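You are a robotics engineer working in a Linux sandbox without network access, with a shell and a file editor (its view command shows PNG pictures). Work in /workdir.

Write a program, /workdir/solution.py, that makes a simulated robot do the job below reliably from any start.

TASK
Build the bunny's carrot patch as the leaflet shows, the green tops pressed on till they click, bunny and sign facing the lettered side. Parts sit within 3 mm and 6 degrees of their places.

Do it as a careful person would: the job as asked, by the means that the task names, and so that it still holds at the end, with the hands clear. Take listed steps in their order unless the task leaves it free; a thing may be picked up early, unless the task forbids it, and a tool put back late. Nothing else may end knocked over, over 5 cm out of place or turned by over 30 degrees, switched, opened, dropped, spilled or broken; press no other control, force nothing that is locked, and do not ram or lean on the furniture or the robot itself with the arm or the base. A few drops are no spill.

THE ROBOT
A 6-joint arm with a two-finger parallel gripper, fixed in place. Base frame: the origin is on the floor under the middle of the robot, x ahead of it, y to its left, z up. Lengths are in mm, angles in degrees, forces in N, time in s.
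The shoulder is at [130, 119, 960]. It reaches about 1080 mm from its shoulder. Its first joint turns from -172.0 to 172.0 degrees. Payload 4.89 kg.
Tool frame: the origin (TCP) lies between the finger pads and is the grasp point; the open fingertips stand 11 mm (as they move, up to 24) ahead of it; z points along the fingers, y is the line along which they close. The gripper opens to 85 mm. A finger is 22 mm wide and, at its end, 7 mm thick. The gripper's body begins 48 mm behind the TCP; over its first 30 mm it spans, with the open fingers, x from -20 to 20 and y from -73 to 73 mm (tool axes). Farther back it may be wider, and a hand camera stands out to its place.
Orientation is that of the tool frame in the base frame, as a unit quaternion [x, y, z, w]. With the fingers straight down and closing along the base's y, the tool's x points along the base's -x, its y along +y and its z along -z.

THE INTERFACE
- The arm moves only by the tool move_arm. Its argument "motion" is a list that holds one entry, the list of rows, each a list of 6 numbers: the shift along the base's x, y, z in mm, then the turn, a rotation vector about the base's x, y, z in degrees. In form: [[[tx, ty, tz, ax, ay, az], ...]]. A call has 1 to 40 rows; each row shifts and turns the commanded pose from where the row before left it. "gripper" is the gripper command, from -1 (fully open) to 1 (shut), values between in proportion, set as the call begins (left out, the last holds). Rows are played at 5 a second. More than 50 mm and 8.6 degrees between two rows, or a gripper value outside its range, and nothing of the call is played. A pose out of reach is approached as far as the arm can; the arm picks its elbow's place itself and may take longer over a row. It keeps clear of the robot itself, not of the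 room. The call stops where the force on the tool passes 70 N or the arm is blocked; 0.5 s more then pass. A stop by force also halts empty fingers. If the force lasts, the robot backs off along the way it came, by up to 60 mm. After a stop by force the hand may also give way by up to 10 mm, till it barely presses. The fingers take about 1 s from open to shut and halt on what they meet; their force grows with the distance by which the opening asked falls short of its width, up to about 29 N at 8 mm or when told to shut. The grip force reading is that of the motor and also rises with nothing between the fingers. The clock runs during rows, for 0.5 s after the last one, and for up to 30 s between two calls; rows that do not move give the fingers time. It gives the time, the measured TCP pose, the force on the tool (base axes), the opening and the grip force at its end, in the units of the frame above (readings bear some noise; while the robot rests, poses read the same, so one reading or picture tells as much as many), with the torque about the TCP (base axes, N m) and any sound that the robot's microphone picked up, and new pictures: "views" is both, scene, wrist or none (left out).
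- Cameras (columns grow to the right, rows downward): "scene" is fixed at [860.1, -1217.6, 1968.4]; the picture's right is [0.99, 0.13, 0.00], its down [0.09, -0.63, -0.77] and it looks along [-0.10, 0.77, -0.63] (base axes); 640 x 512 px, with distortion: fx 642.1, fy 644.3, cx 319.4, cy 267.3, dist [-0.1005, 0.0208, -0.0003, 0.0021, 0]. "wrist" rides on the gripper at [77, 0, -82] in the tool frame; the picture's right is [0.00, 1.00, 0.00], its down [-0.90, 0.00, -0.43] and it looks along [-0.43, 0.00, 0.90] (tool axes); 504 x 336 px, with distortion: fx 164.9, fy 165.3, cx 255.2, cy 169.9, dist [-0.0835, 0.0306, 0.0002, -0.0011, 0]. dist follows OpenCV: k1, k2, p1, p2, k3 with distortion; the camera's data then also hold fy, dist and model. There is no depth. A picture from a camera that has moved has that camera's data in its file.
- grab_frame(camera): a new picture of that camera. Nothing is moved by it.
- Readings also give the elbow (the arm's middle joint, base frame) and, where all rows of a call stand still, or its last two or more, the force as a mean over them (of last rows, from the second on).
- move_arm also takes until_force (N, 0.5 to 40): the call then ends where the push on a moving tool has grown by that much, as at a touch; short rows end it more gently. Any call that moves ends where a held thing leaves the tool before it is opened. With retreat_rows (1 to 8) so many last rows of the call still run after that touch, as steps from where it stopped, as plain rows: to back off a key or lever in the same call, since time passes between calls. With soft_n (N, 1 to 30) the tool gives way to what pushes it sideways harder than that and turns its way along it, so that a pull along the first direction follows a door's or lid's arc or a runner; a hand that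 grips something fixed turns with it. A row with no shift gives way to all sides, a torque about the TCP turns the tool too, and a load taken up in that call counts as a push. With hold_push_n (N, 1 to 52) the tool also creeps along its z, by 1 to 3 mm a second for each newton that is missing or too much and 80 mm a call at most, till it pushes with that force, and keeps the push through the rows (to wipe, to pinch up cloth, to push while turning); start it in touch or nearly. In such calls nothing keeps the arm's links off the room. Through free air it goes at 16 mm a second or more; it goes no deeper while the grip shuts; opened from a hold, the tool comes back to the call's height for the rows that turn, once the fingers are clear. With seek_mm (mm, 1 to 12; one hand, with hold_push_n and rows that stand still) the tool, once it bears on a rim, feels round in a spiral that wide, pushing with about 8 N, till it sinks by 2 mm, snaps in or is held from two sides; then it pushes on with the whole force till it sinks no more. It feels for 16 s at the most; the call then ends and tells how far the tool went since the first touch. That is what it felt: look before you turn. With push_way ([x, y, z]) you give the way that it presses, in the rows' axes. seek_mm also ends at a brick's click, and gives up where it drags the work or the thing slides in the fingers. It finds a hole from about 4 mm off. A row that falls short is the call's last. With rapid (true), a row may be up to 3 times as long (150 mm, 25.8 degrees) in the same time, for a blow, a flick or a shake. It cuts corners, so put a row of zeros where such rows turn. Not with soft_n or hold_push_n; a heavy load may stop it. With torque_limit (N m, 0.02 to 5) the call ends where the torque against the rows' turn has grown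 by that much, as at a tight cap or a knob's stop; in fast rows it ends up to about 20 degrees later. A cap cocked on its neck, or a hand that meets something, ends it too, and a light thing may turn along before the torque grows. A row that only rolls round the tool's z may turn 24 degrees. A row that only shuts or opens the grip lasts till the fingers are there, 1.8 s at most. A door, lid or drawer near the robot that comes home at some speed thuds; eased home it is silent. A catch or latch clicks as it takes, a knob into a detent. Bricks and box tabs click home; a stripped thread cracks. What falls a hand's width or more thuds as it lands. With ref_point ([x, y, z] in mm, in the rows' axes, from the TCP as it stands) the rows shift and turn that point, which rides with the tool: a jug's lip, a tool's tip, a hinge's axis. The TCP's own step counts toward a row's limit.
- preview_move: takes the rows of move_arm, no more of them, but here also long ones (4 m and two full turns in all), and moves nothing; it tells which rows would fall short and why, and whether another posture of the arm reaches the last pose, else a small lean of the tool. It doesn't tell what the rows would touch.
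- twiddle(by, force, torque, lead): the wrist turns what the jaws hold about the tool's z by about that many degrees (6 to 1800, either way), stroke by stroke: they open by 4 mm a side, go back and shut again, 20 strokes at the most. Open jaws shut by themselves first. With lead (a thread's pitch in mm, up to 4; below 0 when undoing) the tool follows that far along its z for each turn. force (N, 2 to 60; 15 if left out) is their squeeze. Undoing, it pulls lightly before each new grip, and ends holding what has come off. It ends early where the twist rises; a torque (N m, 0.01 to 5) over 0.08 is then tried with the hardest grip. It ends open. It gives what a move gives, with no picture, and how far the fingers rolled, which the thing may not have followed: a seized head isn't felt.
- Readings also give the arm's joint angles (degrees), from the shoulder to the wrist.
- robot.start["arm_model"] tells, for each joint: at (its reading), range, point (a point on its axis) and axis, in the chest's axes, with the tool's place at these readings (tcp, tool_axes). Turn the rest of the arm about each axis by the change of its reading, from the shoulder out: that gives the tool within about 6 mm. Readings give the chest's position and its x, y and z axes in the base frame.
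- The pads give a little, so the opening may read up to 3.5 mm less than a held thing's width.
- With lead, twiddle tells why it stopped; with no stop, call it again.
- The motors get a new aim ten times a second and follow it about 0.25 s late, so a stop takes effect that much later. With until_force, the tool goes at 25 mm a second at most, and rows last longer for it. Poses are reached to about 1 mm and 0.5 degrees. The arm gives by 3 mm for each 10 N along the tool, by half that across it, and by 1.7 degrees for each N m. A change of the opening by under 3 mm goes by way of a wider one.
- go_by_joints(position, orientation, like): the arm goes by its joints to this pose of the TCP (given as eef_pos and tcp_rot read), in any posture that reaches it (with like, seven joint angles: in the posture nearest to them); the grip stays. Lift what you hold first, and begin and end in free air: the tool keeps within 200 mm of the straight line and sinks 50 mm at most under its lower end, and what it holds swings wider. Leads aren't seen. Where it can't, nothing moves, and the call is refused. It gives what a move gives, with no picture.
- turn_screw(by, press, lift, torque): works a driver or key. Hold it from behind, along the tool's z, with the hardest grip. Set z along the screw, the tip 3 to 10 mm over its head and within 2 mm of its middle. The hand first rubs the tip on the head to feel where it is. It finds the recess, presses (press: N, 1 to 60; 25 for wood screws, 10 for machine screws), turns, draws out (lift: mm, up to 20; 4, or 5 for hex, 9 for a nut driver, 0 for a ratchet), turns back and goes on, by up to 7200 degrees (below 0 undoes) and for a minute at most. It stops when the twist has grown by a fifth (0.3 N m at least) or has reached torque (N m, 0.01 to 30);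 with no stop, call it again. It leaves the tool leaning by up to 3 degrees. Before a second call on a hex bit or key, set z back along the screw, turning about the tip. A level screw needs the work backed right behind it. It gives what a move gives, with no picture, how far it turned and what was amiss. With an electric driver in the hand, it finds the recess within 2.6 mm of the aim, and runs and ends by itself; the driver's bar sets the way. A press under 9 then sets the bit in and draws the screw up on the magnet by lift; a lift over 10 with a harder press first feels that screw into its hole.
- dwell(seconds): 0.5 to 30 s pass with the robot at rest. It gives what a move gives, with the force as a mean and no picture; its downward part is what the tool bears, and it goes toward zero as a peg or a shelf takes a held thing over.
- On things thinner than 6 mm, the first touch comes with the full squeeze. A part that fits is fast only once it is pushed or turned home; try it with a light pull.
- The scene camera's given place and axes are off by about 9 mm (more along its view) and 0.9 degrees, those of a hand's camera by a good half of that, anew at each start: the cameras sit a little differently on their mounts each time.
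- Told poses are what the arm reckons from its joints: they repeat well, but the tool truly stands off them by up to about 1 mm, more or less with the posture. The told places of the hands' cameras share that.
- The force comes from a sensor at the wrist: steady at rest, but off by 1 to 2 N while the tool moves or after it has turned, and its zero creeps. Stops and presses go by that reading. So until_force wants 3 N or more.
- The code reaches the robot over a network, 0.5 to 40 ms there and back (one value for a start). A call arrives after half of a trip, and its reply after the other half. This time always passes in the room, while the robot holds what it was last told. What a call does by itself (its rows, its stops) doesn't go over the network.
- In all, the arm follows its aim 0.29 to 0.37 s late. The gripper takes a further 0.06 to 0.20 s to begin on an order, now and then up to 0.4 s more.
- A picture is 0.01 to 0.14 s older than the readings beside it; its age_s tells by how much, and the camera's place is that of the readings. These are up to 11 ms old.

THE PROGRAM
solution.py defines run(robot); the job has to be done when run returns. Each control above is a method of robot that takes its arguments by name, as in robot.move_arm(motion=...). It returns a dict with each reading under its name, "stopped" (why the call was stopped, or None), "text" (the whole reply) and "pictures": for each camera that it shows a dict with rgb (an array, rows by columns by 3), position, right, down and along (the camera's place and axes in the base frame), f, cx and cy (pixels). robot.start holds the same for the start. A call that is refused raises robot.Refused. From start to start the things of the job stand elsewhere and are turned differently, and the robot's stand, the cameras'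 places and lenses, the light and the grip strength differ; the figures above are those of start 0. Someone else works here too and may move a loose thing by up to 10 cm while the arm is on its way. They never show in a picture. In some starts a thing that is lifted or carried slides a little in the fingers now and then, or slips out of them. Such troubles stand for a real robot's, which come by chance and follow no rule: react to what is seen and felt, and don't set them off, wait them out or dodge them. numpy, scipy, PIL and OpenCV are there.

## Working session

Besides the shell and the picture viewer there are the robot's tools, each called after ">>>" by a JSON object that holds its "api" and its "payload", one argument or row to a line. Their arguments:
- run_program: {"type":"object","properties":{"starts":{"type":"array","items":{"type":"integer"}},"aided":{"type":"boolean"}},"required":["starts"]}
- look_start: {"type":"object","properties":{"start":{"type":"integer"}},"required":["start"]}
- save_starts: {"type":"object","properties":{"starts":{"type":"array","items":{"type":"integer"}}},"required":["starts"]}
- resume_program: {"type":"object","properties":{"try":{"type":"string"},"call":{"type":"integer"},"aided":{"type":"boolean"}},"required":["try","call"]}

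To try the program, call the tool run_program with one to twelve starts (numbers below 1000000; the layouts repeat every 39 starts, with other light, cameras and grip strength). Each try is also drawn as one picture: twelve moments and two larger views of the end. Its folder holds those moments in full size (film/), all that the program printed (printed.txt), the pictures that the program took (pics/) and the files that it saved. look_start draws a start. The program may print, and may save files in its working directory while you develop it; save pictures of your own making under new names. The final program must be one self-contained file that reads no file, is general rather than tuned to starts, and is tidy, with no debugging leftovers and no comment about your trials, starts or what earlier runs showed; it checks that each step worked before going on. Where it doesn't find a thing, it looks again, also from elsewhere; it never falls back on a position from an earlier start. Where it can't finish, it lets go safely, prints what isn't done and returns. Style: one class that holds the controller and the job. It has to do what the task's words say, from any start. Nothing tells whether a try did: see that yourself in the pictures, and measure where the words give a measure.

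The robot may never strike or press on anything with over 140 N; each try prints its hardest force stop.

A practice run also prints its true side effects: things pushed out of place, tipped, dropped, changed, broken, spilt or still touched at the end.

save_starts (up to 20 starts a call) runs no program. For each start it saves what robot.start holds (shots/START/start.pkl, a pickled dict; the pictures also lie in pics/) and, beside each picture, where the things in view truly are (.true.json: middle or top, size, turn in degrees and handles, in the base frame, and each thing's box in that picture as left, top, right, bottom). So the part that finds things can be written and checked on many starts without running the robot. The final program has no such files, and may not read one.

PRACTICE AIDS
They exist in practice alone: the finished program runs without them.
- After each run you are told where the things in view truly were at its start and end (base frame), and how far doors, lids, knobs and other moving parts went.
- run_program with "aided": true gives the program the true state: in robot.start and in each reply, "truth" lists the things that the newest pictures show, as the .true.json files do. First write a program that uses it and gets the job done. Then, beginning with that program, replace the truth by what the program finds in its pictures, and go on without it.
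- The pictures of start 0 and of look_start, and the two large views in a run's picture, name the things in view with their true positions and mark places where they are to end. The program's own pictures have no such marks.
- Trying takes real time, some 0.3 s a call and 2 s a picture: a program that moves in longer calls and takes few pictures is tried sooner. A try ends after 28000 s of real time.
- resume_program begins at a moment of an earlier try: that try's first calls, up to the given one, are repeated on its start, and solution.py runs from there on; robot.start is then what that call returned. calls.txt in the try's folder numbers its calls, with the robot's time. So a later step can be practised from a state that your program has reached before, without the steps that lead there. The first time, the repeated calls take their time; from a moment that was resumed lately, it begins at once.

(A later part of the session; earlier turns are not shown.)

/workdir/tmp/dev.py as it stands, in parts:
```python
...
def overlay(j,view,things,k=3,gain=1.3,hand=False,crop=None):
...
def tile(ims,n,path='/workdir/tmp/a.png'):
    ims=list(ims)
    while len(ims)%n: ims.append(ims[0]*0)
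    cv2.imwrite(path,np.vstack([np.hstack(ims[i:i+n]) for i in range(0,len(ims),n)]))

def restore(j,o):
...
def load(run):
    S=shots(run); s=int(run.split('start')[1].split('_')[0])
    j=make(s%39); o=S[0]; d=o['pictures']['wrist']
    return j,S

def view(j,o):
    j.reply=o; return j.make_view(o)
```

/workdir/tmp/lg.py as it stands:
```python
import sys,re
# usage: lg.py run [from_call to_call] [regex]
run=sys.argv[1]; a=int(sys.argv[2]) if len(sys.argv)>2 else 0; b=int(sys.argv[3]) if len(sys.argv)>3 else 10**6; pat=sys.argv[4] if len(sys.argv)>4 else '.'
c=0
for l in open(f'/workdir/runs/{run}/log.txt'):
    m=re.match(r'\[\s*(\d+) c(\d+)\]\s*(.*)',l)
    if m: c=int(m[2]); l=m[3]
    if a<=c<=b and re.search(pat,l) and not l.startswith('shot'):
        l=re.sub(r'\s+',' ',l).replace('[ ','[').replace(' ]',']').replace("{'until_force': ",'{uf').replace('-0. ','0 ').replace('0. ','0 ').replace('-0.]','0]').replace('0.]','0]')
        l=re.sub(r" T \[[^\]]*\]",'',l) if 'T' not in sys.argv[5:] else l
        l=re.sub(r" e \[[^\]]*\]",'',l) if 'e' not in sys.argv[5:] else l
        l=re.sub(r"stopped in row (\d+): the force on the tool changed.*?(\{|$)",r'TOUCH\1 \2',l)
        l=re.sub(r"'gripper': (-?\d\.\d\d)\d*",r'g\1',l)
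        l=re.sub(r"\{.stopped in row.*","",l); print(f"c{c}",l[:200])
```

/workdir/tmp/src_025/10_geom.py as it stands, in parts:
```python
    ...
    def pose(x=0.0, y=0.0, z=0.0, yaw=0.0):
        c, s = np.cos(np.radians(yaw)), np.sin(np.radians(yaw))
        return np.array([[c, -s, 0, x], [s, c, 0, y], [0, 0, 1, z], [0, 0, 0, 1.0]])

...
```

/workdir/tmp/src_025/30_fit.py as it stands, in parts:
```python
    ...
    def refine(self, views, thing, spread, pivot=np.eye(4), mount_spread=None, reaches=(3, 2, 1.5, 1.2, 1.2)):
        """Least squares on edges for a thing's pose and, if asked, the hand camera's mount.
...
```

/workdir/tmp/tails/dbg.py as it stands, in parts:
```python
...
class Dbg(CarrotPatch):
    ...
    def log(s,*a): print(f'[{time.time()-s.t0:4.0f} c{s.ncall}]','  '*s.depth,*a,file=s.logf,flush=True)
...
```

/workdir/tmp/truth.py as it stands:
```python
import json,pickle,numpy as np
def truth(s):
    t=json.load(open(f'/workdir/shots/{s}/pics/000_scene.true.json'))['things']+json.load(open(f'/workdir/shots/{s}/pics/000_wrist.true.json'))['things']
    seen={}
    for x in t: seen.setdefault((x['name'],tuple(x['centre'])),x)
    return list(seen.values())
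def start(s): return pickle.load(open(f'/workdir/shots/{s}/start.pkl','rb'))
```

>>> {"api": "run_program", "payload": {
  "starts": [200,201,202,203,204,205,206,207,208,209,210,215],
  "aided": false
}}

```text
start 200: the program ran to its end; ended at 516 s after 251 calls; force stops 0; side effects: none; picture: runs/025_start200/film.png
truly, at the start (base frame, mm): garden bed middle [487.0, -377.0, 783.0], turned -2.0 degrees; short picket fence middle [331.0, -64.0, 772.0], turned -75.0 degrees; short picket fence middle [380.0, -52.0, 772.0], turned -75.0 degrees; long picket fence middle [428.0, -39.0, 772.0], turned -75.0 degrees; long picket fence middle [476.0, -27.0, 772.0], turned -75.0 degrees; wooden carrot middle [715.0, -588.0, 781.0], turned -148.0 degrees; wooden carrot middle [312.0, -393.0, 781.0], turned -105.0 degrees; wooden carrot middle [316.0, -595.0, 781.0], turned -160.0 degrees; wooden bunny middle [692.0, -677.0, 805.0], turned 104.0 degrees; carrot sign middle [499.0, -564.0, 811.0], turned -85.0 degrees; carrot top middle [358.0, -561.0, 787.0], turned -85.0 degrees; carrot top middle [363.0, -622.0, 787.0], turned -85.0 degrees; carrot top middle [369.0, -684.0, 787.0], turned -85.0 degrees; fence holder middle [404.0, -46.0, 750.0], turned -75.0 degrees; leaflet middle [731.0, -281.0, 873.0], turned -89.0 degrees
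truly, at the end (base frame, mm): garden bed middle [487.0, -377.0, 783.0], turned -2.0 degrees; short picket fence middle [587.0, -381.0, 796.0], turned -92.0 degrees; short picket fence middle [387.0, -372.0, 796.0], turned -92.0 degrees; long picket fence middle [490.0, -311.0, 796.0], turned -3.0 degrees; long picket fence middle [484.0, -443.0, 796.0], turned -2.0 degrees; wooden carrot middle [485.0, -401.0, 789.0], turned -61.0 degrees; wooden carrot middle [436.0, -398.0, 789.0], turned -122.0 degrees; wooden carrot middle [535.0, -402.0, 789.0], turned 152.0 degrees; wooden bunny middle [531.0, -353.0, 813.0], turned -2.0 degrees; carrot sign middle [446.0, -349.0, 813.0], turned -3.0 degrees; carrot top middle [437.0, -399.0, 845.0], turned -74.0 degrees; carrot top middle [536.0, -403.0, 845.0], turned -74.0 degrees; carrot top middle [486.0, -402.0, 845.0], turned -75.0 degrees; leaflet middle [731.0, -281.0, 873.0], turned -89.0 degrees; parts holder middle [433.0, -615.0, 756.0], turned -85.0 degrees
The carrot patch is built.
++++++++++++

start 201: the program ran to its end; ended at 508 s after 249 calls; force stops 0; side effects: none; picture: runs/025_start201/film.png
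truly, at the start (base frame, mm): garden bed middle [616.0, -219.0, 783.0], turned -179.0 degrees; short picket fence middle [586.0, 66.0, 772.0], turned -107.0 degrees; short picket fence middle [634.0, 52.0, 772.0], turned -107.0 degrees; long picket fence middle [682.0, 37.0, 772.0], turned -107.0 degrees; long picket fence middle [729.0, 22.0, 772.0], turned -107.0 degrees; wooden carrot middle [749.0, -650.0, 781.0], turned -55.0 degrees; wooden carrot middle [728.0, -723.0, 781.0], turned -105.0 degrees; wooden carrot middle [537.0, -359.0, 781.0], turned 37.0 degrees; wooden bunny middle [502.0, -694.0, 805.0], turned 58.0 degrees; carrot sign middle [694.0, -462.0, 811.0], turned -117.0 degrees; carrot top middle [576.0, -385.0, 787.0], turned -117.0 degrees; carrot top middle [548.0, -440.0, 787.0], turned -117.0 degrees; carrot top middle [520.0, -496.0, 787.0], turned -117.0 degrees; parts holder middle [611.0, -471.0, 756.0], turned -117.0 degrees; leaflet middle [912.0, -344.0, 873.0], turned -85.0 degrees
truly, at the end (base frame, mm): garden bed middle [616.0, -219.0, 783.0], turned -179.0 degrees; short picket fence middle [717.0, -217.0, 796.0], turned 91.0 degrees; short picket fence middle [516.0, -220.0, 796.0], turned 91.0 degrees; long picket fence middle [617.0, -285.0, 796.0], turned -179.0 degrees; long picket fence middle [616.0, -153.0, 796.0], turned -179.0 degrees; wooden carrot middle [615.0, -194.0, 789.0], turned -54.0 degrees; wooden carrot middle [566.0, -195.0, 789.0], turned -89.0 degrees; wooden carrot middle [666.0, -194.0, 789.0], turned -7.0 degrees; wooden bunny middle [574.0, -246.0, 813.0], turned -179.0 degrees; carrot sign middle [658.0, -244.0, 813.0], turned -179.0 degrees; carrot top middle [666.0, -195.0, 845.0],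 turned -107.0 degrees; carrot top middle [565.0, -196.0, 845.0], turned -107.0 degrees; carrot top middle [615.0, -195.0, 845.0], turned -125.0 degrees; parts holder middle [611.0, -471.0, 756.0], turned -117.0 degrees; leaflet middle [912.0, -344.0, 873.0], turned -85.0 degrees; fence holder middle [658.0, 44.0, 750.0], turned -107.0 degrees
The carrot patch is built.
++++++++++++

start 202: the program ran to its end; ended at 515 s after 249 calls; force stops 0; side effects: none; picture: runs/025_start202/film.png
truly, at the start (base frame, mm): garden bed middle [625.0, -310.0, 783.0], turned -12.0 degrees; short picket fence middle [494.0, -64.0, 772.0], turned -98.0 degrees; short picket fence middle [544.0, -70.0, 772.0], turned -98.0 degrees; long picket fence middle [593.0, -77.0, 772.0], turned -98.0 degrees; long picket fence middle [643.0, -84.0, 772.0], turned -98.0 degrees; wooden carrot middle [457.0, -764.0, 781.0], turned -86.0 degrees; wooden carrot middle [438.0, -611.0, 781.0], turned 83.0 degrees; wooden carrot middle [588.0, -790.0, 781.0], turned -14.0 degrees; wooden bunny middle [601.0, -452.0, 805.0], turned -47.0 degrees; carrot sign middle [681.0, -580.0, 811.0], turned -90.0 degrees; carrot top middle [541.0, -564.0, 787.0], turned -90.0 degrees; carrot top middle [541.0, -626.0, 787.0], turned -90.0 degrees; carrot top middle [541.0, -688.0, 787.0], turned -90.0 degrees; fence holder middle [569.0, -74.0, 750.0], turned -98.0 degrees
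truly, at the end (base frame, mm): garden bed middle [625.0, -310.0, 783.0], turned -12.0 degrees; short picket fence middle [527.0, -290.0, 796.0], turned -102.0 degrees; short picket fence middle [723.0, -330.0, 796.0], turned -102.0 degrees; long picket fence middle [638.0, -246.0, 796.0], turned -12.0 degrees; long picket fence middle [612.0, -374.0, 796.0], turned -12.0 degrees; wooden carrot middle [620.0, -334.0, 789.0], turned 7.0 degrees; wooden carrot middle [570.0, -323.0, 789.0], turned 56.0 degrees; wooden carrot middle [668.0, -343.0, 789.0], turned 140.0 degrees; wooden bunny middle [671.0, -293.0, 813.0], turned -12.0 degrees; carrot sign middle [589.0, -276.0, 813.0], turned -12.0 degrees; carrot top middle [668.0, -344.0, 845.0], turned -84.0 degrees; carrot top middle [621.0, -334.0, 845.0], turned 25.0 degrees; carrot top middle [570.0, -324.0, 845.0], turned -84.0 degrees; leaflet middle [875.0, -351.0, 873.0], turned -90.0 degrees; parts holder middle [611.0, -625.0, 756.0], turned -90.0 degrees; fence holder middle [569.0, -74.0, 750.0], turned -98.0 degrees
The carrot patch is built.
++++++++++++

start 203: the program ran to its end; ended at 560 s after 249 calls; force stops 0; side effects: none; picture: runs/025_start203/film.png
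truly, at the start (base frame, mm): garden bed middle [647.0, -322.0, 783.0], turned -107.0 degrees; short picket fence middle [508.0, -3.0, 772.0], turned -113.0 degrees; short picket fence middle [554.0, -23.0, 772.0], turned -113.0 degrees; long picket fence middle [600.0, -43.0, 772.0], turned -113.0 degrees; long picket fence middle [645.0, -62.0, 772.0], turned -113.0 degrees; wooden carrot middle [465.0, -354.0, 781.0], turned 126.0 degrees; wooden carrot middle [456.0, -712.0, 781.0], turned 93.0 degrees; wooden carrot middle [529.0, -529.0, 781.0], turned 179.0 degrees; wooden bunny middle [703.0, -485.0, 805.0], turned 157.0 degrees; carrot sign middle [699.0, -585.0, 811.0], turned -88.0 degrees; carrot top middle [559.0, -573.0, 787.0], turned -88.0 degrees; carrot top middle [561.0, -635.0, 787.0], turned -88.0 degrees; carrot top middle [563.0, -697.0, 787.0], turned -88.0 degrees; fence holder middle [577.0, -33.0, 750.0], turned -113.0 degrees
truly, at the end (base frame, mm): garden bed middle [647.0, -322.0, 783.0], turned -107.0 degrees; short picket fence middle [677.0, -227.0, 796.0], turned 162.0 degrees; short picket fence middle [617.0, -417.0, 796.0], turned 162.0 degrees; long picket fence middle [710.0, -342.0, 796.0], turned 72.0 degrees; long picket fence middle [584.0, -302.0, 796.0], turned 72.0 degrees; wooden carrot middle [609.0, -363.0, 789.0], turned -146.0 degrees; wooden carrot middle [623.0, -314.0, 789.0], turned -164.0 degrees; wooden carrot middle [638.0, -267.0, 789.0], turned -138.0 degrees; wooden bunny middle [660.0, -370.0, 813.0], turned -108.0 degrees; carrot sign middle [685.0, -289.0, 813.0], turned -107.0 degrees; carrot top middle [624.0, -315.0, 845.0], turned -71.0 degrees; carrot top middle [639.0, -268.0, 845.0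], turned -54.0 degrees; carrot top middle [609.0, -364.0, 845.0], turned -53.0 degrees; leaflet middle [874.0, -330.0, 873.0], turned -90.0 degrees; parts holder middle [631.0, -632.0, 756.0], turned -88.0 degrees
The carrot patch is built.
++++++++++++

start 204: the program ran to its end; ended at 689 s after 311 calls; force stops 0; side effects: none; picture: runs/025_start204/film.png
truly, at the start (base frame, mm): garden bed middle [447.0, -388.0, 783.0], turned 141.0 degrees; short picket fence middle [417.0, -132.0, 772.0], turned -67.0 degrees; short picket fence middle [463.0, -113.0, 772.0], turned -67.0 degrees; long picket fence middle [509.0, -94.0, 772.0], turned -67.0 degrees; long picket fence middle [555.0, -74.0, 772.0], turned -67.0 degrees; wooden carrot middle [713.0, -677.0, 781.0], turned -128.0 degrees; wooden carrot middle [471.0, -815.0, 781.0], turned 41.0 degrees; wooden carrot middle [299.0, -573.0, 781.0], turned -18.0 degrees; wooden bunny middle [415.0, -849.0, 805.0], turned -105.0 degrees; carrot sign middle [531.0, -630.0, 811.0], turned -90.0 degrees; carrot top middle [391.0, -614.0, 787.0], turned -90.0 degrees; carrot top middle [391.0, -676.0, 787.0], turned -90.0 degrees; carrot top middle [391.0, -738.0, 787.0], turned -90.0 degrees; leaflet middle [734.0, -405.0, 873.0], turned -90.0 degrees; fence holder middle [486.0, -103.0, 750.0], turned -67.0 degrees
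truly, at the end (base frame, mm): garden bed middle [447.0, -388.0, 783.0], turned 141.0 degrees; short picket fence middle [525.0, -451.0, 796.0], turned -129.0 degrees; short picket fence middle [369.0, -326.0, 796.0], turned -129.0 degrees; long picket fence middle [405.0, -440.0, 796.0], turned -39.0 degrees; long picket fence middle [488.0, -336.0, 796.0], turned -39.0 degrees; wooden carrot middle [423.0, -337.0, 789.0], turned 8.0 degrees; wooden carrot middle [500.0, -401.0, 789.0], turned -13.0 degrees; wooden carrot middle [462.0, -369.0, 789.0], turned -28.0 degrees; wooden bunny middle [398.0, -383.0, 813.0], turned 141.0 degrees; carrot sign middle [463.0, -434.0, 813.0], turned 141.0 degrees; carrot top middle [461.0, -369.0, 845.0], turned -128.0 degrees; carrot top middle [423.0, -338.0, 845.0], turned -112.0 degrees; carrot top middle [501.0, -401.0, 845.0], turned -3.0 degrees; leaflet middle [734.0, -405.0, 873.0], turned -90.0 degrees; parts holder middle [461.0, -675.0, 756.0], turned -90.0 degrees; fence holder middle [486.0, -103.0, 750.0], turned -67.0 degrees
The carrot patch is built.
+++++++2++++

start 205: the program ran to its end; ended at 558 s after 264 calls; force stops 0; side effects: none; picture: runs/025_start205/film.png
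truly, at the start (base frame, mm): garden bed middle [537.0, -419.0, 783.0], turned -90.0 degrees; short picket fence middle [523.0, -166.0, 772.0], turned -52.0 degrees; short picket fence middle [563.0, -135.0, 772.0], turned -52.0 degrees; long picket fence middle [602.0, -105.0, 772.0], turned -52.0 degrees; long picket fence middle [642.0, -74.0, 772.0], turned -52.0 degrees; wooden carrot middle [712.0, -515.0, 781.0], turned -9.0 degrees; wooden carrot middle [662.0, -538.0, 781.0], turned -36.0 degrees; wooden carrot middle [453.0, -660.0, 781.0], turned -37.0 degrees; wooden bunny middle [869.0, -628.0, 805.0], turned 17.0 degrees; carrot sign middle [677.0, -635.0, 811.0], turned -90.0 degrees; carrot top middle [537.0, -618.0, 787.0], turned -90.0 degrees; carrot top middle [536.0, -680.0, 787.0], turned -90.0 degrees; carrot top middle [536.0, -742.0, 787.0], turned -90.0 degrees; fence holder middle [583.0, -120.0, 750.0], turned -52.0 degrees
truly, at the end (base frame, mm): garden bed middle [537.0, -419.0, 783.0], turned -90.0 degrees; short picket fence middle [538.0, -319.0, 796.0], turned 0.0 degrees; short picket fence middle [537.0, -519.0, 796.0], turned 0.0 degrees; long picket fence middle [604.0, -420.0, 796.0], turned -90.0 degrees; long picket fence middle [471.0, -419.0, 796.0], turned -90.0 degrees; wooden carrot middle [514.0, -418.0, 789.0], turned -174.0 degrees; wooden carrot middle [514.0, -469.0, 789.0], turned -125.0 degrees; wooden carrot middle [513.0, -369.0, 789.0], turned 38.0 degrees; wooden bunny middle [563.0, -462.0, 813.0], turned -90.0 degrees; carrot sign middle [563.0, -377.0, 813.0], turned -90.0 degrees; carrot top middle [513.0, -419.0, 845.0], turned -162.0 degrees; carrot top middle [514.0, -470.0, 845.0], turned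 -36.0 degrees; carrot top middle [513.0, -369.0, 845.0], turned -54.0 degrees; parts holder middle [606.0, -680.0, 756.0], turned -90.0 degrees; leaflet middle [871.0, -343.0, 873.0], turned -90.0 degrees
The carrot patch is built.
++++++++++++

start 206: the program ran to its end; ended at 531 s after 249 calls; force stops 0; side effects: none; picture: runs/025_start206/film.png
truly, at the start (base frame, mm): garden bed middle [509.0, -395.0, 783.0], turned -93.0 degrees; short picket fence middle [386.0, -51.0, 772.0], turned -105.0 degrees; short picket fence middle [435.0, -64.0, 772.0], turned -105.0 degrees; long picket fence middle [483.0, -76.0, 772.0], turned -105.0 degrees; long picket fence middle [532.0, -89.0, 772.0], turned -105.0 degrees; wooden carrot middle [297.0, -385.0, 781.0], turned 171.0 degrees; wooden carrot middle [474.0, -801.0, 781.0], turned 152.0 degrees; wooden carrot middle [296.0, -659.0, 781.0], turned 47.0 degrees; wooden bunny middle [589.0, -572.0, 805.0], turned -127.0 degrees; carrot sign middle [521.0, -610.0, 811.0], turned -93.0 degrees; carrot top middle [382.0, -586.0, 787.0], turned -93.0 degrees; carrot top middle [378.0, -648.0, 787.0], turned -93.0 degrees; carrot top middle [375.0, -710.0, 787.0], turned -93.0 degrees
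truly, at the end (base frame, mm): garden bed middle [509.0, -395.0, 783.0], turned -93.0 degrees; short picket fence middle [514.0, -295.0, 796.0], turned -3.0 degrees; short picket fence middle [503.0, -495.0, 796.0], turned -3.0 degrees; long picket fence middle [575.0, -399.0, 796.0], turned -93.0 degrees; long picket fence middle [442.0, -392.0, 796.0], turned -93.0 degrees; wooden carrot middle [487.0, -343.0, 789.0], turned -117.0 degrees; wooden carrot middle [481.0, -444.0, 789.0], turned -91.0 degrees; wooden carrot middle [484.0, -393.0, 789.0], turned -17.0 degrees; wooden bunny middle [533.0, -438.0, 813.0], turned -93.0 degrees; carrot sign middle [537.0, -354.0, 813.0], turned -93.0 degrees; carrot top middle [485.0, -394.0, 845.0], turned -57.0 degrees; carrot top middle [488.0, -344.0, 845.0], turned -56.0 degrees; carrot top middle [482.0, -445.0, 845.0], turned -39.0 degrees; leaflet middle [727.0, -368.0, 873.0], turned -90.0 degrees; parts holder middle [448.0, -651.0, 756.0], turned -93.0 degrees
The carrot patch is built.
++++++++++++

start 207: the program ran to its end; ended at 555 s after 252 calls; force stops 0; side effects: none; picture: runs/025_start207/film.png
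truly, at the start (base frame, mm): garden bed middle [537.0, -316.0, 783.0], turned 84.0 degrees; short picket fence middle [442.0, -43.0, 772.0], turned -92.0 degrees; short picket fence middle [492.0, -45.0, 772.0], turned -92.0 degrees; long picket fence middle [542.0, -47.0, 772.0], turned -92.0 degrees; long picket fence middle [592.0, -49.0, 772.0], turned -92.0 degrees; wooden carrot middle [345.0, -349.0, 781.0], turned 84.0 degrees; wooden carrot middle [703.0, -580.0, 781.0], turned -56.0 degrees; wooden carrot middle [465.0, -474.0, 781.0], turned 15.0 degrees; wooden bunny middle [423.0, -803.0, 805.0], turned -170.0 degrees; carrot sign middle [540.0, -570.0, 811.0], turned -87.0 degrees; carrot top middle [400.0, -562.0, 787.0], turned -87.0 degrees; carrot top middle [403.0, -624.0, 787.0], turned -87.0 degrees; carrot top middle [407.0, -686.0, 787.0], turned -87.0 degrees; leaflet middle [762.0, -321.0, 873.0], turned -86.0 degrees; fence holder middle [517.0, -46.0, 750.0], turned -92.0 degrees
truly, at the end (base frame, mm): garden bed middle [537.0, -316.0, 783.0], turned 84.0 degrees; short picket fence middle [527.0, -416.0, 796.0], turned -6.0 degrees; short picket fence middle [549.0, -217.0, 796.0], turned -6.0 degrees; long picket fence middle [472.0, -309.0, 796.0], turned -96.0 degrees; long picket fence middle [604.0, -323.0, 796.0], turned -96.0 degrees; wooden carrot middle [562.0, -320.0, 789.0], turned -162.0 degrees; wooden carrot middle [567.0, -269.0, 789.0], turned 73.0 degrees; wooden carrot middle [555.0, -368.0, 789.0], turned 69.0 degrees; wooden bunny middle [516.0, -272.0, 813.0], turned 84.0 degrees; carrot sign middle [508.0, -355.0, 813.0], turned 84.0 degrees; carrot top middle [563.0, -320.0, 845.0], turned -41.0 degrees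; carrot top middle [566.0, -269.0, 845.0], turned -168.0 degrees; carrot top middle [556.0, -369.0, 845.0], turned -59.0 degrees; leaflet middle [762.0, -321.0, 873.0], turned -86.0 degrees; parts holder middle [473.0, -619.0, 756.0], turned -87.0 degrees; fence holder middle [517.0, -46.0, 750.0], turned -92.0 degrees
The carrot patch is built.
++++++++++++

start 208: the program ran to its end; ended at 557 s after 273 calls; force stops 0; side effects: none; picture: runs/025_start208/film.png
truly, at the start (base frame, mm): garden bed middle [514.0, -266.0, 783.0], turned -109.0 degrees; short picket fence middle [469.0, -5.0, 772.0], turned -91.0 degrees; short picket fence middle [519.0, -6.0, 772.0], turned -91.0 degrees; long picket fence middle [569.0, -7.0, 772.0], turned -91.0 degrees; long picket fence middle [619.0, -8.0, 772.0], turned -91.0 degrees; wooden carrot middle [786.0, -580.0, 781.0], turned 56.0 degrees; wooden carrot middle [389.0, -627.0, 781.0], turned 63.0 degrees; wooden carrot middle [542.0, -447.0, 781.0], turned -158.0 degrees; wooden bunny middle [725.0, -706.0, 805.0], turned -116.0 degrees; carrot sign middle [610.0, -545.0, 811.0], turned -93.0 degrees; carrot top middle [471.0, -522.0, 787.0], turned -93.0 degrees; carrot top middle [468.0, -584.0, 787.0], turned -93.0 degrees; carrot top middle [465.0, -646.0, 787.0], turned -93.0 degrees
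truly, at the end (base frame, mm): garden bed middle [513.0, -265.0, 783.0], turned -109.0 degrees; short picket fence middle [546.0, -171.0, 796.0], turned -20.0 degrees; short picket fence middle [480.0, -360.0, 796.0], turned -20.0 degrees; long picket fence middle [575.0, -288.0, 796.0], turned -109.0 degrees; long picket fence middle [451.0, -244.0, 796.0], turned 71.0 degrees; wooden carrot middle [475.0, -304.0, 789.0], turned 81.0 degrees; wooden carrot middle [506.0, -211.0, 789.0], turned 119.0 degrees; wooden carrot middle [490.0, -258.0, 789.0], turned 107.0 degrees; wooden bunny middle [524.0, -314.0, 813.0], turned -109.0 degrees; carrot sign middle [552.0, -234.0, 813.0], turned -110.0 degrees; carrot top middle [476.0, -304.0, 845.0], turned -3.0 degrees; carrot top middle [491.0, -258.0, 845.0], turned -3.0 degrees; carrot top middle [507.0, -211.0, 845.0], turned -55.0 degrees; leaflet middle [779.0, -324.0, 873.0], turned -93.0 degrees; parts holder middle [538.0, -587.0, 756.0], turned -93.0 degrees; fence holder middle [544.0, -6.0, 750.0], turned -91.0 degrees
The carrot patch is built.
++++++++++++

start 209: the program ran to its end; ended at 528 s after 253 calls; force stops 0; side effects: none; picture: runs/025_start209/film.png
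truly, at the start (base frame, mm): garden bed middle [506.0, -441.0, 783.0], turned -67.0 degrees; short picket fence middle [443.0, -159.0, 772.0], turned -60.0 degrees; short picket fence middle [487.0, -134.0, 772.0], turned -60.0 degrees; long picket fence middle [530.0, -109.0, 772.0], turned -60.0 degrees; long picket fence middle [573.0, -84.0, 772.0], turned -60.0 degrees; wooden carrot middle [395.0, -615.0, 781.0], turned -95.0 degrees; wooden carrot middle [344.0, -799.0, 781.0], turned -17.0 degrees; wooden carrot middle [517.0, -612.0, 781.0], turned -87.0 degrees; wooden bunny middle [625.0, -811.0, 805.0], turned 91.0 degrees; carrot sign middle [583.0, -716.0, 811.0], turned -92.0 degrees; carrot top middle [444.0, -695.0, 787.0], turned -92.0 degrees; carrot top middle [442.0, -757.0, 787.0], turned -92.0 degrees; carrot top middle [440.0, -819.0, 787.0], turned -92.0 degrees; leaflet middle [754.0, -495.0, 873.0], turned -93.0 degrees
truly, at the end (base frame, mm): garden bed middle [506.0, -441.0, 783.0], turned -67.0 degrees; short picket fence middle [466.0, -349.0, 796.0], turned 23.0 degrees; short picket fence middle [545.0, -532.0, 796.0], turned 24.0 degrees; long picket fence middle [566.0, -414.0, 796.0], turned -67.0 degrees; long picket fence middle [445.0, -467.0, 796.0], turned -66.0 degrees; wooden carrot middle [464.0, -405.0, 789.0], turned 3.0 degrees; wooden carrot middle [504.0, -496.0, 789.0], turned -23.0 degrees; wooden carrot middle [485.0, -450.0, 789.0], turned -138.0 degrees; wooden bunny middle [546.0, -468.0, 813.0], turned -67.0 degrees; carrot sign middle [513.0, -391.0, 813.0], turned -67.0 degrees; carrot top middle [503.0, -497.0, 845.0], turned -139.0 degrees; carrot top middle [465.0, -406.0, 845.0], turned -31.0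 degrees; carrot top middle [484.0, -450.0, 845.0], turned 150.0 degrees; leaflet middle [754.0, -495.0, 873.0], turned -93.0 degrees; parts holder middle [512.0, -758.0, 756.0], turned -92.0 degrees
The carrot patch is built.
++++++++++++

start 210: the program ran to its end; ended at 963 s after 405 calls; force stops 1, the hardest at 70 N; side effects: none; picture: runs/025_start210/film.png
truly, at the start (base frame, mm): garden bed middle [442.0, -243.0, 783.0], turned 162.0 degrees; short picket fence middle [392.0, 49.0, 772.0], turned -103.0 degrees; short picket fence middle [441.0, 38.0, 772.0], turned -103.0 degrees; long picket fence middle [490.0, 27.0, 772.0], turned -103.0 degrees; long picket fence middle [539.0, 16.0, 772.0], turned -103.0 degrees; wooden carrot middle [599.0, -389.0, 781.0], turned -139.0 degrees; wooden carrot middle [396.0, -402.0, 781.0], turned 58.0 degrees; wooden carrot middle [627.0, -283.0, 781.0], turned -103.0 degrees; wooden bunny middle [550.0, -716.0, 805.0], turned 92.0 degrees; carrot sign middle [585.0, -495.0, 811.0], turned -79.0 degrees; carrot top middle [445.0, -507.0, 787.0], turned -79.0 degrees; carrot top middle [457.0, -567.0, 787.0], turned -79.0 degrees; carrot top middle [469.0, -628.0, 787.0], turned -79.0 degrees; leaflet middle [770.0, -297.0, 873.0], turned -93.0 degrees; fence holder middle [465.0, 33.0, 750.0], turned -103.0 degrees; parts holder middle [525.0, -553.0, 756.0], turned -79.0 degrees
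truly, at the end (base frame, mm): garden bed middle [442.0, -243.0, 783.0], turned 162.0 degrees; short picket fence middle [537.0, -273.0, 796.0], turned -108.0 degrees; short picket fence middle [348.0, -212.0, 796.0], turned -108.0 degrees; long picket fence middle [422.0, -305.0, 796.0], turned -18.0 degrees; long picket fence middle [463.0, -180.0, 796.0], turned -18.0 degrees; wooden carrot middle [402.0, -204.0, 789.0], turned -157.0 degrees; wooden carrot middle [497.0, -236.0, 789.0], turned 9.0 degrees; wooden carrot middle [449.0, -219.0, 789.0], turned -92.0 degrees; wooden bunny middle [394.0, -254.0, 813.0], turned 162.0 degrees; carrot sign middle [474.0, -281.0, 813.0], turned 162.0 degrees; carrot top middle [449.0, -220.0, 845.0], turned -108.0 degrees; carrot top middle [402.0, -203.0, 845.0], turned 87.0 degrees; carrot top middle [498.0, -236.0, 845.0], turned 18.0 degrees; leaflet middle [770.0, -297.0, 873.0], turned -93.0 degrees; parts holder middle [525.0, -553.0, 756.0], turned -79.0 degrees; fence holder middle [465.0, 33.0, 750.0], turned -103.0 degrees
The carrot patch is built.
+++++++++16+

start 215: the program ran to its end; ended at 1397 s after 546 calls; force stops 0; side effects: none; picture: runs/025_start215/film.png
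truly, at the start (base frame, mm): garden bed middle [553.0, -271.0, 783.0], turned -120.0 degrees; short picket fence middle [541.0, -7.0, 772.0], turned -86.0 degrees; short picket fence middle [590.0, -4.0, 772.0], turned -86.0 degrees; long picket fence middle [640.0, -1.0, 772.0], turned -86.0 degrees; long picket fence middle [690.0, 2.0, 772.0], turned -86.0 degrees; wooden carrot middle [770.0, -486.0, 781.0], turned 13.0 degrees; wooden carrot middle [414.0, -567.0, 781.0], turned 22.0 degrees; wooden carrot middle [484.0, -709.0, 781.0], turned -155.0 degrees; wooden bunny middle [414.0, -475.0, 805.0], turned -34.0 degrees; carrot sign middle [631.0, -530.0, 811.0], turned -90.0 degrees; carrot top middle [491.0, -514.0, 787.0], turned -90.0 degrees; carrot top middle [491.0, -576.0, 787.0], turned -90.0 degrees; carrot top middle [491.0, -638.0, 787.0], turned -90.0 degrees; parts holder middle [561.0, -575.0, 756.0], turned -90.0 degrees
truly, at the end (base frame, mm): garden bed middle [568.0, -277.0, 783.0], turned -113.0 degrees; short picket fence middle [606.0, -185.0, 796.0], turned -23.0 degrees; short picket fence middle [529.0, -369.0, 796.0], turned -23.0 degrees; long picket fence middle [628.0, -303.0, 796.0], turned -113.0 degrees; long picket fence middle [507.0, -252.0, 796.0], turned 67.0 degrees; wooden carrot middle [564.0, -218.0, 789.0], turned 41.0 degrees; wooden carrot middle [469.0, -87.0, 751.0], turned 24.0 degrees; wooden carrot middle [547.0, -267.0, 789.0], turned -68.0 degrees; wooden bunny middle [576.0, -326.0, 813.0], turned -113.0 degrees; carrot sign middle [612.0, -249.0, 813.0], turned -113.0 degrees; carrot top middle [512.0, -122.0, 755.0], turned 40.0 degrees; carrot top middle [547.0, -268.0, 845.0], turned -86.0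 degrees; carrot top middle [562.0, -212.0, 845.0], turned -35.0 degrees; leaflet middle [834.0, -187.0, 873.0], turned -90.0 degrees; parts holder middle [561.0, -575.0, 756.0], turned -90.0 degrees; fence holder middle [615.0, -2.0, 750.0], turned -86.0 degrees
Not done: the bed is not to be found. Not in place: bed, top, carrot.
++1+++1+++3+1+++++++++-
```

```bash
cd /workdir; cat tmp/sm.py | head -30; python3 tmp/lg.py 025_start215 0 600 'install|DROP|TROUBLE|FOUND|lower|MOVED|drag|DRAG|dislodge|inspect|lay_down|press_on' | cut -c1-150 | head -120
```

```text
import sys,re
# sm.py run [step regex]: one line per event, compact
run=sys.argv[1]; only=set(map(int,sys.argv[2:])); n=-1; out=[]
for l in open(f'/workdir/runs/{run}/log.txt'):
    m=re.match(r'\[\s*(\d+) c(\d+)\]\s*(.*)',l)
    if not m: continue
    c=m[2]; l=re.sub(r'\s+',' ',m[3]).replace('[ ','[').replace(' ]',']').replace('. ',' ').replace('.]',']').replace('-0 ','0 ')
    if l.startswith('> install'): n+=1; out.append([f'\n#{n} {l[10:]} c{c}:']); continue
    if not out: continue
    o=out[-1]
    if l.startswith('DROP'): o.append('DROP')
    elif l.startswith('SEARCH'): o.append(f'S{l.split()[-1]}'+('' if l.split()[1] in o[0] else '('+l.split()[1]+')'))
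    elif l.startswith('FOUND'): o.append('F'+re.sub(r' yaw.*tilt',' t',l[l.index('[')-6:])+';')
    elif l.startswith('> take'): o.append(f'take(c{c})')
    elif l.startswith('> release'): o.append('rel')
    elif l.startswith('DRAG'): o.append(l[:l.index(']',l.index('by'))+1])
    elif l.startswith('> lay_down'): o.append('lay')
    elif l.startswith('lower'): o.append('low'+l.split()[-1])
    elif l.startswith("plan") and "(" in l:
        l=re.sub(r"np.float64\((\d+)[.\d]*\)",r"\1",l).replace("array(","").replace("])","]").replace(".,",",").replace(", ",",")
        o[:]=[x for k,x in enumerate(o) if not(k==len(o)-1 and x.startswith('p>'))]; o.append('p>'+l.split('-> ')[1])
    elif l.startswith('! TROUBLE') and 'not where' not in l: o.append('!'+l[10:50])
    elif l.startswith('FAILED'): o.append('FAILED')
for k,o in enumerate(out):
    if (only and k in only) or (not only and (sum(x.startswith('take') for x in o)!=1 or any(x[0] in 'SF' for x in o))): print(*o,end='')
print()
c27 > install long fence
c42 lower long fence [0 0] short 0 True -0.2
c45 > install short fence
c60 lower short fence [0 0] short 0 True -0.2
c63 > install short fence
c72 DROP short fence [592.0, -44.8, 950.1] stopped in row 10: the held thing left the tool; the commanded pose is now the measured one 18 {} t 137.6
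c72 ! TROUBLE the short fence is not where it was
c86 FOUND short fence rack [591. -5.] z 746-798 
c101 lower short fence [0 0] short 0 True -1.0
c104 > install sign
c120 lower sign [0 0] short 0 True -0.4
c123 > install bunny
c139 lower bunny [0 0] short 0 True 0.4
c142 > install carrot
c156 lower carrot [0 0] short 0 True -0.1
c159 > install carrot
c168 DROP carrot [464.0, -473.0, 983.1] stopped in row 14: the held thing left the tool; the commanded pose is now the measured one 23 {} t 373.1
c168 ! TROUBLE the carrot is not where it was
c182 FOUND carrot None [426. -596.] z 740-767 
c196 lower carrot [0 0] short 0 True 0.1
c199 > install carrot
c213 lower carrot [0 0] short 0 True 0.2
c237 lower carrot [0 0] short 0 True 0.0
c240 > install top
c250 held top 95 MOVED d [0.8 -1.7 -6. -1.7 -4.2 0] before after 
c256 lower top [0 0] short 0 True 3.3
c259 > install top
c273 lower top [0 0] short 0 True -0.0
c276 > install top
c285 DROP top [511.0, -348.3, 934.7] stopped in row 17: the held thing left the tool; the commanded pose is now the measured one 18 {} t 641.0
c285 ! TROUBLE the top is not where it was
c299 FOUND top None [650 -454.] z 740-763 
c308 DROP top [595.6, -431.3, 961.3] stopped in row 10: the held thing left the tool; the commanded pose is now the measured one 30 {} t 699.1
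c308 ! TROUBLE the top is not where it was
c322 FOUND top None [601. -450] z 740-763 
c322 > dislodge top
c330 > lay_down
c349 FOUND top None [385. -193.] z 740-763 
c363 lower top [0 0] short 0 True -1.6
c366 > install long fence
c381 lower long fence [0 0] short 5 False 5.4
c384 > inspect
c392 ! TROUBLE the top is not where it was
c392 > install long fence
c406 FOUND top None [506. -304.] z 830-877 
c406 > install short fence
c406 > install short fence
c406 > install sign
c406 > install bunny
c406 > install carrot
c406 > install carrot
c406 > install carrot
c406 > install top
c406 > install top
c406 > install top
c416 ! TROUBLE the carrot is not where it was
c450 FOUND carrot None [552. -272.] z 750-832 
c452 held top 179 MOVED d [-0.7 2.4 -3.3 5.4 -0.9 0] before after 
c452 ! TROUBLE the bed is not where it was
c460 ! TROUBLE the bed is not to be found
c468 ! TROUBLE the bed is not to be found
c476 > lay_down
c494 FOUND top None [493. -108.] z 743-766 
c494 > dislodge top
c502 ! TROUBLE the top is not where it was
c516 FOUND top None [519. -134.] z 740-763 
c519 ! TROUBLE the top is not where it was
c533 FOUND top None [493. -107.] z 742-767 
c533 > dislodge top
c536 ! TROUBLE the bed is not where it was
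c544 ! TROUBLE the bed is not to be found
```

View /workdir/runs/025_start215/film.png

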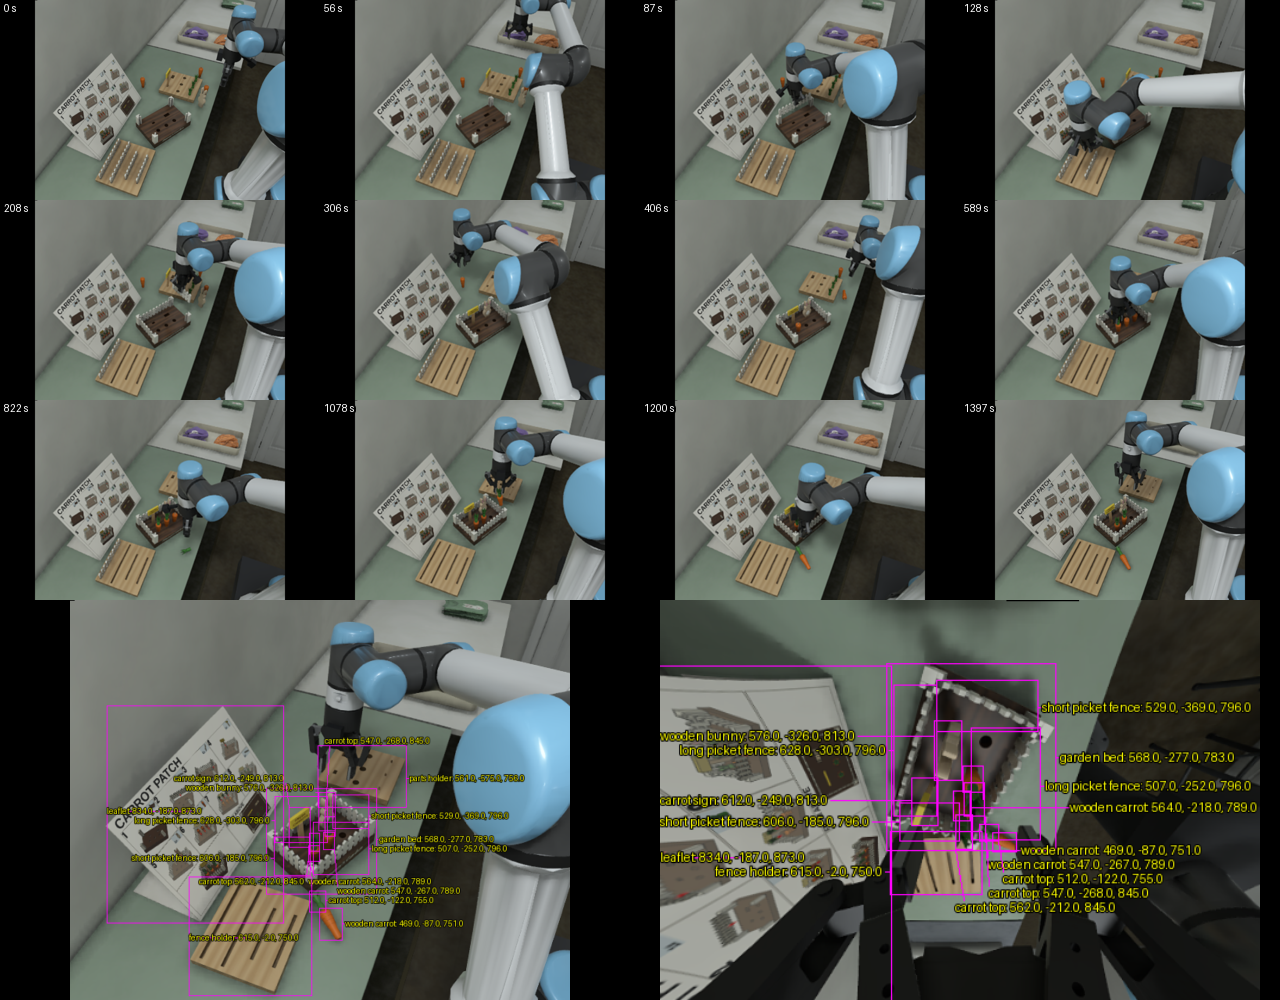

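```bash
cd /workdir && python3 tmp/lg.py 025_start215 345 392 'fit|held|lower|TROUBLE|press|heard|snap|plan|FOUND|> take|= ' | grep -v "fit bed" | cut -c1-200 | head -70; python3 tmp/lg.py 025_start215 400 420 'TROUBLE|plan|FOUND|> take|= |move' | cut -c1-200
```

```text
c349 > best_fit top
c349 fit top [133, 134, 132, 131] sup 0.66 amt 352 d [0 0 -0.2 -0.1 0 0] 
c349 fit top [133, 134, 132, 131] sup 0.66 amt 352 d [0 0 0.1 0.2 -0.1 0] 
c349 fit top [131, 132, 134, 133] sup 0.33 amt 351 d [-2.6 0.6 2.8 1.3 4.1 0.4] 
c349 fit top [131, 132, 134, 133] sup 0.33 amt 352 d [2.7 -1.2 3.9 -2.2 -6.7 -0.6] 
c349 fit top [133, 134, 132, 131] sup 0.67 amt 352 d [0 0 -0.2 0 0 0] 
c349 fit top [133, 134, 132, 131] sup 0.66 amt 352 d [-0.5 -0.7 0.1 -1.6 1.1 0.2] 
c349 fit top [133, 134, 132, 131] sup 0.66 amt 352 d [0 0 -0.2 -0.1 0 0] 
c349 fit top [133, 134, 132, 131] sup 0.66 amt 352 d [0.6 0.7 0.2 1.9 -1.4 -0.2] 
c349 fit top [131, 132, 134, 133] sup 0.33 amt 352 d [-0.6 0.2 0.1 -0.1 -0.4 0] 
c349 fit top [131, 132, 134, 133] sup 0.34 amt 352 d [2.6 -1.2 4. -2.2 -6.7 -0.6] 
c349 fit top [131, 132, 134, 133] sup 0.33 amt 355 d [-0.1 -3.6 1.4 -9.2 0 -0.8] 
c349 fit top [131, 132, 134, 133] sup 0.33 amt 350 d [-0.4 -2.8 4.2 -7. 0 -0.6] 
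c349 = 0.66
c349 FOUND top None [385. -193.] z 740-763 
c349 plan top [385. -193.] -> carrot 10 (21.0, array([-14., 10., 43.]), 41)
c349 > take top
c352 fit top [135] sup 0.75 0.76 amt 82 d [-0.3 -0.4 0.4 -0.1 0.1 0] 
c354 fit top [136] sup 0.59 0.59 amt 141 d [0.2 0.2 0.3 0.2 -0.2 0] 
c359 held top 138 d [0 -0.8 0.2 -0.9 0 0] before after 
c359 fit carrot [138] sup 0.84 0.86 amt 84 d [0.6 -0.1 -0.1 0.1 0 0] 
c361 held top 139 d [0 -0.1 0 -0.1 -0.1 0] before after 
c361 fit carrot [139] sup 0.82 0.80 amt 99 d [0.2 -0.1 -0.1 0 0 0] 
c363 move t863 16 {uf4} -> [489.6, -299.4, 864.1] err [0.4 -0.4 10.4 0.1 0 0] F [0.5, -0.5, -0.6] w 18.2 22.9 TOUCH12 {'heard': 'snap'}
c363 lower top [0 0] short 0 True -1.6
c365 = True
c366 fit top [140] sup 0.43 0.51 amt 132 d [1.9 -1.4 0 -0.2 0 5.] 
c366 plan long fence [690 2.] -> bed 41 (6.0, array([72., 0., 50]), 16)
c366 > take long fence
c369 fit rack [141] sup 0.91 0.91 amt 125 d [-0.5 -0.3 -0.4 0 0 -0.1] 
c369 fit long fence [141] sup 0.89 0.89 amt 128 d [0 0.3 0 0 0 0] 
c371 fit rack [142] sup 0.90 0.90 amt 128 d [0 -0.2 0 0 0 -0.1] 
c371 fit long fence [142] sup 0.91 0.92 amt 200 d [0 0.3 0.1 0.1 0 0] 
c376 held long fence 144 d [0.1 0 -0.1 0 -0.1 0] before after 
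c378 held long fence 145 d [0 0.1 0 -0.1 0 -0.1] before after 
c381 lower long fence [0 0] short 5 False 5.4
c383 = True
c384 fit long fence [146] sup 0.89 0.89 amt 284 d [-0.3 0.2 0 0.2 0 0.1] 
c392 fit short fence [147, 148, 149, 150] sup 0.69 0.69 amt 495 d [0.2 0 0 0.1 0 0.1] 
c392 fit short fence [147, 148, 149, 150] sup 0.68 0.68 amt 495 d [-0.4 -0.3 0 0 0 -0.3] 
c392 fit long fence [147, 148, 149, 150] sup 0.81 0.81 amt 628 d [0.2 0.1 0 0.1 0 -0.1] 
c392 fit long fence [147, 148, 149, 150] sup 0.72 0.73 amt 820 d [-0.3 -0.1 0 0 0 0.1] 
c392 fit top [147, 148, 149, 150] sup 0.41 0.42 amt 316 d [0 0 0.1 0 0 -0.6] 
c392 ! TROUBLE the top is not where it was
c392 fit top [147, 148, 149, 150] sup 0.56 0.56 amt 323 d [0.2 0.3 0.1 0 0 1.] 
c392 fit top [147, 148, 149, 150] sup 0.61 0.61 amt 313 d [0.2 -0.2 0.1 0.1 0 0] 
c392 fit sign [147, 148, 149, 150] sup 0.86 0.85 amt 320 d [-0.7 -0.3 -0.1 -0.1 0 -0.2] 
c392 fit carrot [147, 148, 149, 150] sup 0.60 0.60 amt 144 d [-0.1 -0.1 0 0 0 0] 
c392 fit carrot [147, 148, 149, 150] sup 0.65 0.65 amt 145 d [-0.2 -0.4 0 0.1 0 0] 
c392 fit carrot [147, 148, 149, 150] sup 0.64 0.65 amt 143 d [-0.3 0.1 0 0 0 0] 
c392 fit bunny [147, 148, 149, 150] sup 0.69 0.69 amt 325 d [-0.1 0 0 0 0 0] 
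c392 = False
c401 move t966 14 -> [509.2, -291.3, 1016.4] err [-0.4 -0.1 0.3 -0.2 0.1 0.3] F [-0.4, -0.4, -2.9] w 14.1 0.0 
c403 move t970 16 -> [493.5, -302.5, 1016.5] err [-0.3 -0.3 0.4 0.1 -0.1 0.2] F [0.7, 0.4, -1.4] w 14.1 0.1 
c405 move t973 14 -> [504.9, -315.8, 1016.6] err [-0.3 -0.1 0.5 0.1 0.1 0.2] F [0.8, 0.8, 0.7] w 14.1 0.1 
c406 = 0.45
c406 = 0.45
c406 = 0.45
c406 FOUND top None [506. -304.] z 830-877 
c406 plan top [506. -304.] -> carrot 10 (21.0, array([-2., 1., 33.]), 8)
c406 > take top
c407 move t989 12 -> [500.1, -308.2, 923.8] err [0.4 -0.7 0.3 0 0 0.1] F [0.3, -0.4, -0.5] w 14.1 0.1 
c408 move t991 1 {g0.15} -> [500.1, -308.1, 923.8] err [0.3 -0.5 0.3 0 0 0.1] F [0.2, -0.2, -0.3] w 36.1 0.1 
c410 move t992 3 -> [494.8, -309.2, 904.7] err [-0.2 -0.2 0.4 0 0 0.2] F [0.2, -0.1, -0.6] w 36.1 0.1 
c412 move t995 11 {uf6} -> [500.4, -306.6, 863.4] err [0 -0.7 0.7 0.1 0 0.2] F [0.0, 0.0, 0.3] w 36.1 0.1 
c413 move t996 1 {'gripper': 1.0} -> [500.4, -306.6, 863.5] err [0 -0.7 0.8 0.1 0 0.2] F [0.1, 0.0, 0.8] w 21.3 23.4 
c415 move t999 9 -> [504.1, -303.5, 934.0] err [0.4 -0.8 0.3 0.2 0.2 0.2] F [0.1, 0.9, -1.1] w 21.3 23.0 
c416 ! TROUBLE the carrot is not where it was
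c417 move t1004 21 -> [527.9, -287.5, 939.0] err [0.2 -0.5 0.2 -0.1 -0.1 0.3] F [-0.1, -0.3, -3.4] w 21.3 23.1 
c419 move t1008 16 -> [487.5, -285.4, 939.2] err [0.8 -1.1 0.4 0.1 -0.1 -0.1] F [-0.2, -0.2, -1.4] w 21.3 23.1 
```

```bash
cd /workdir/tmp && cat > t67.py <<'E'
from dev import *
j,S=load('025_start215')
restore(j,S[150]); V=[view(j,S[k]) for k in (140,147,148,149,150)]
t=min([t for t in j.things if t.kind=='top'],key=lambda t:np.linalg.norm(t.pose[:2,3]-(506,-304)))
print(t.pose)
ims=[overlay(j,v,[t],k=8,crop=(300,400)) for v in V]
best=[]
p0=t.pose
for yaw in range(0,72,6):
    t.pose=p0@j.pose(yaw=yaw); f=j.refine(V[1:],t,(0.7,0.7,0.2,0.3,0.1,2)); best.append((f.support,t.pose)); print(yaw,round(f.support,2),end='; ')
t.pose=max(best,key=lambda e:e[0])[1]
ims+=[overlay(j,v,[t],k=8,crop=(300,400)) for v in V]
tile(ims,5)
E
python3 t67.py; cd ..; python3 - <<'E'
import glob,re,collections,numpy as np
D=collections.defaultdict(list)
for f in sorted(glob.glob('runs/025_*/log.txt')):
    t=open(f).read()
    a,_,b=t.partition('> inspect')
    for m in re.finditer(r'fit ([a-z ]+?) \[[^\]]*\] sup ([\d.]+) ([\d.]+)',b.split('> install')[0]):
        D[m[1]].append(max(float(m[2]),float(m[3])))
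for k,v in D.items(): print(k,len(v),np.sort(v)[:6],np.median(v))
E
```

```text
[[   0.91   -0.4    -0.    506.02]
 [   0.4     0.91    0.   -302.49]
 [   0.     -0.      1.    820.7 ]
 [   0.      0.      0.      1.  ]]
0 0.41; 6 0.42; 12 0.48; 18 0.57; 24 0.65; 30 0.62; 36 0.58; 42 0.53; 48 0.46; 54 0.44; 60 0.42; 66 0.41; bed 144 [0.61 0.61 0.61 0.61 0.61 0.61] 0.71
short fence 24 [0.58 0.59 0.6  0.6  0.61 0.63] 0.69
long fence 24 [0.59 0.6  0.62 0.62 0.63 0.63] 0.68
top 36 [0.42 0.52 0.56 0.57 0.58 0.58] 0.625
sign 12 [0.77 0.78 0.8  0.8  0.81 0.82] 0.83
carrot 36 [0.6  0.6  0.6  0.6  0.6  0.61] 0.65
bunny 12 [0.66 0.68 0.69 0.69 0.69 0.7 ] 0.7
```

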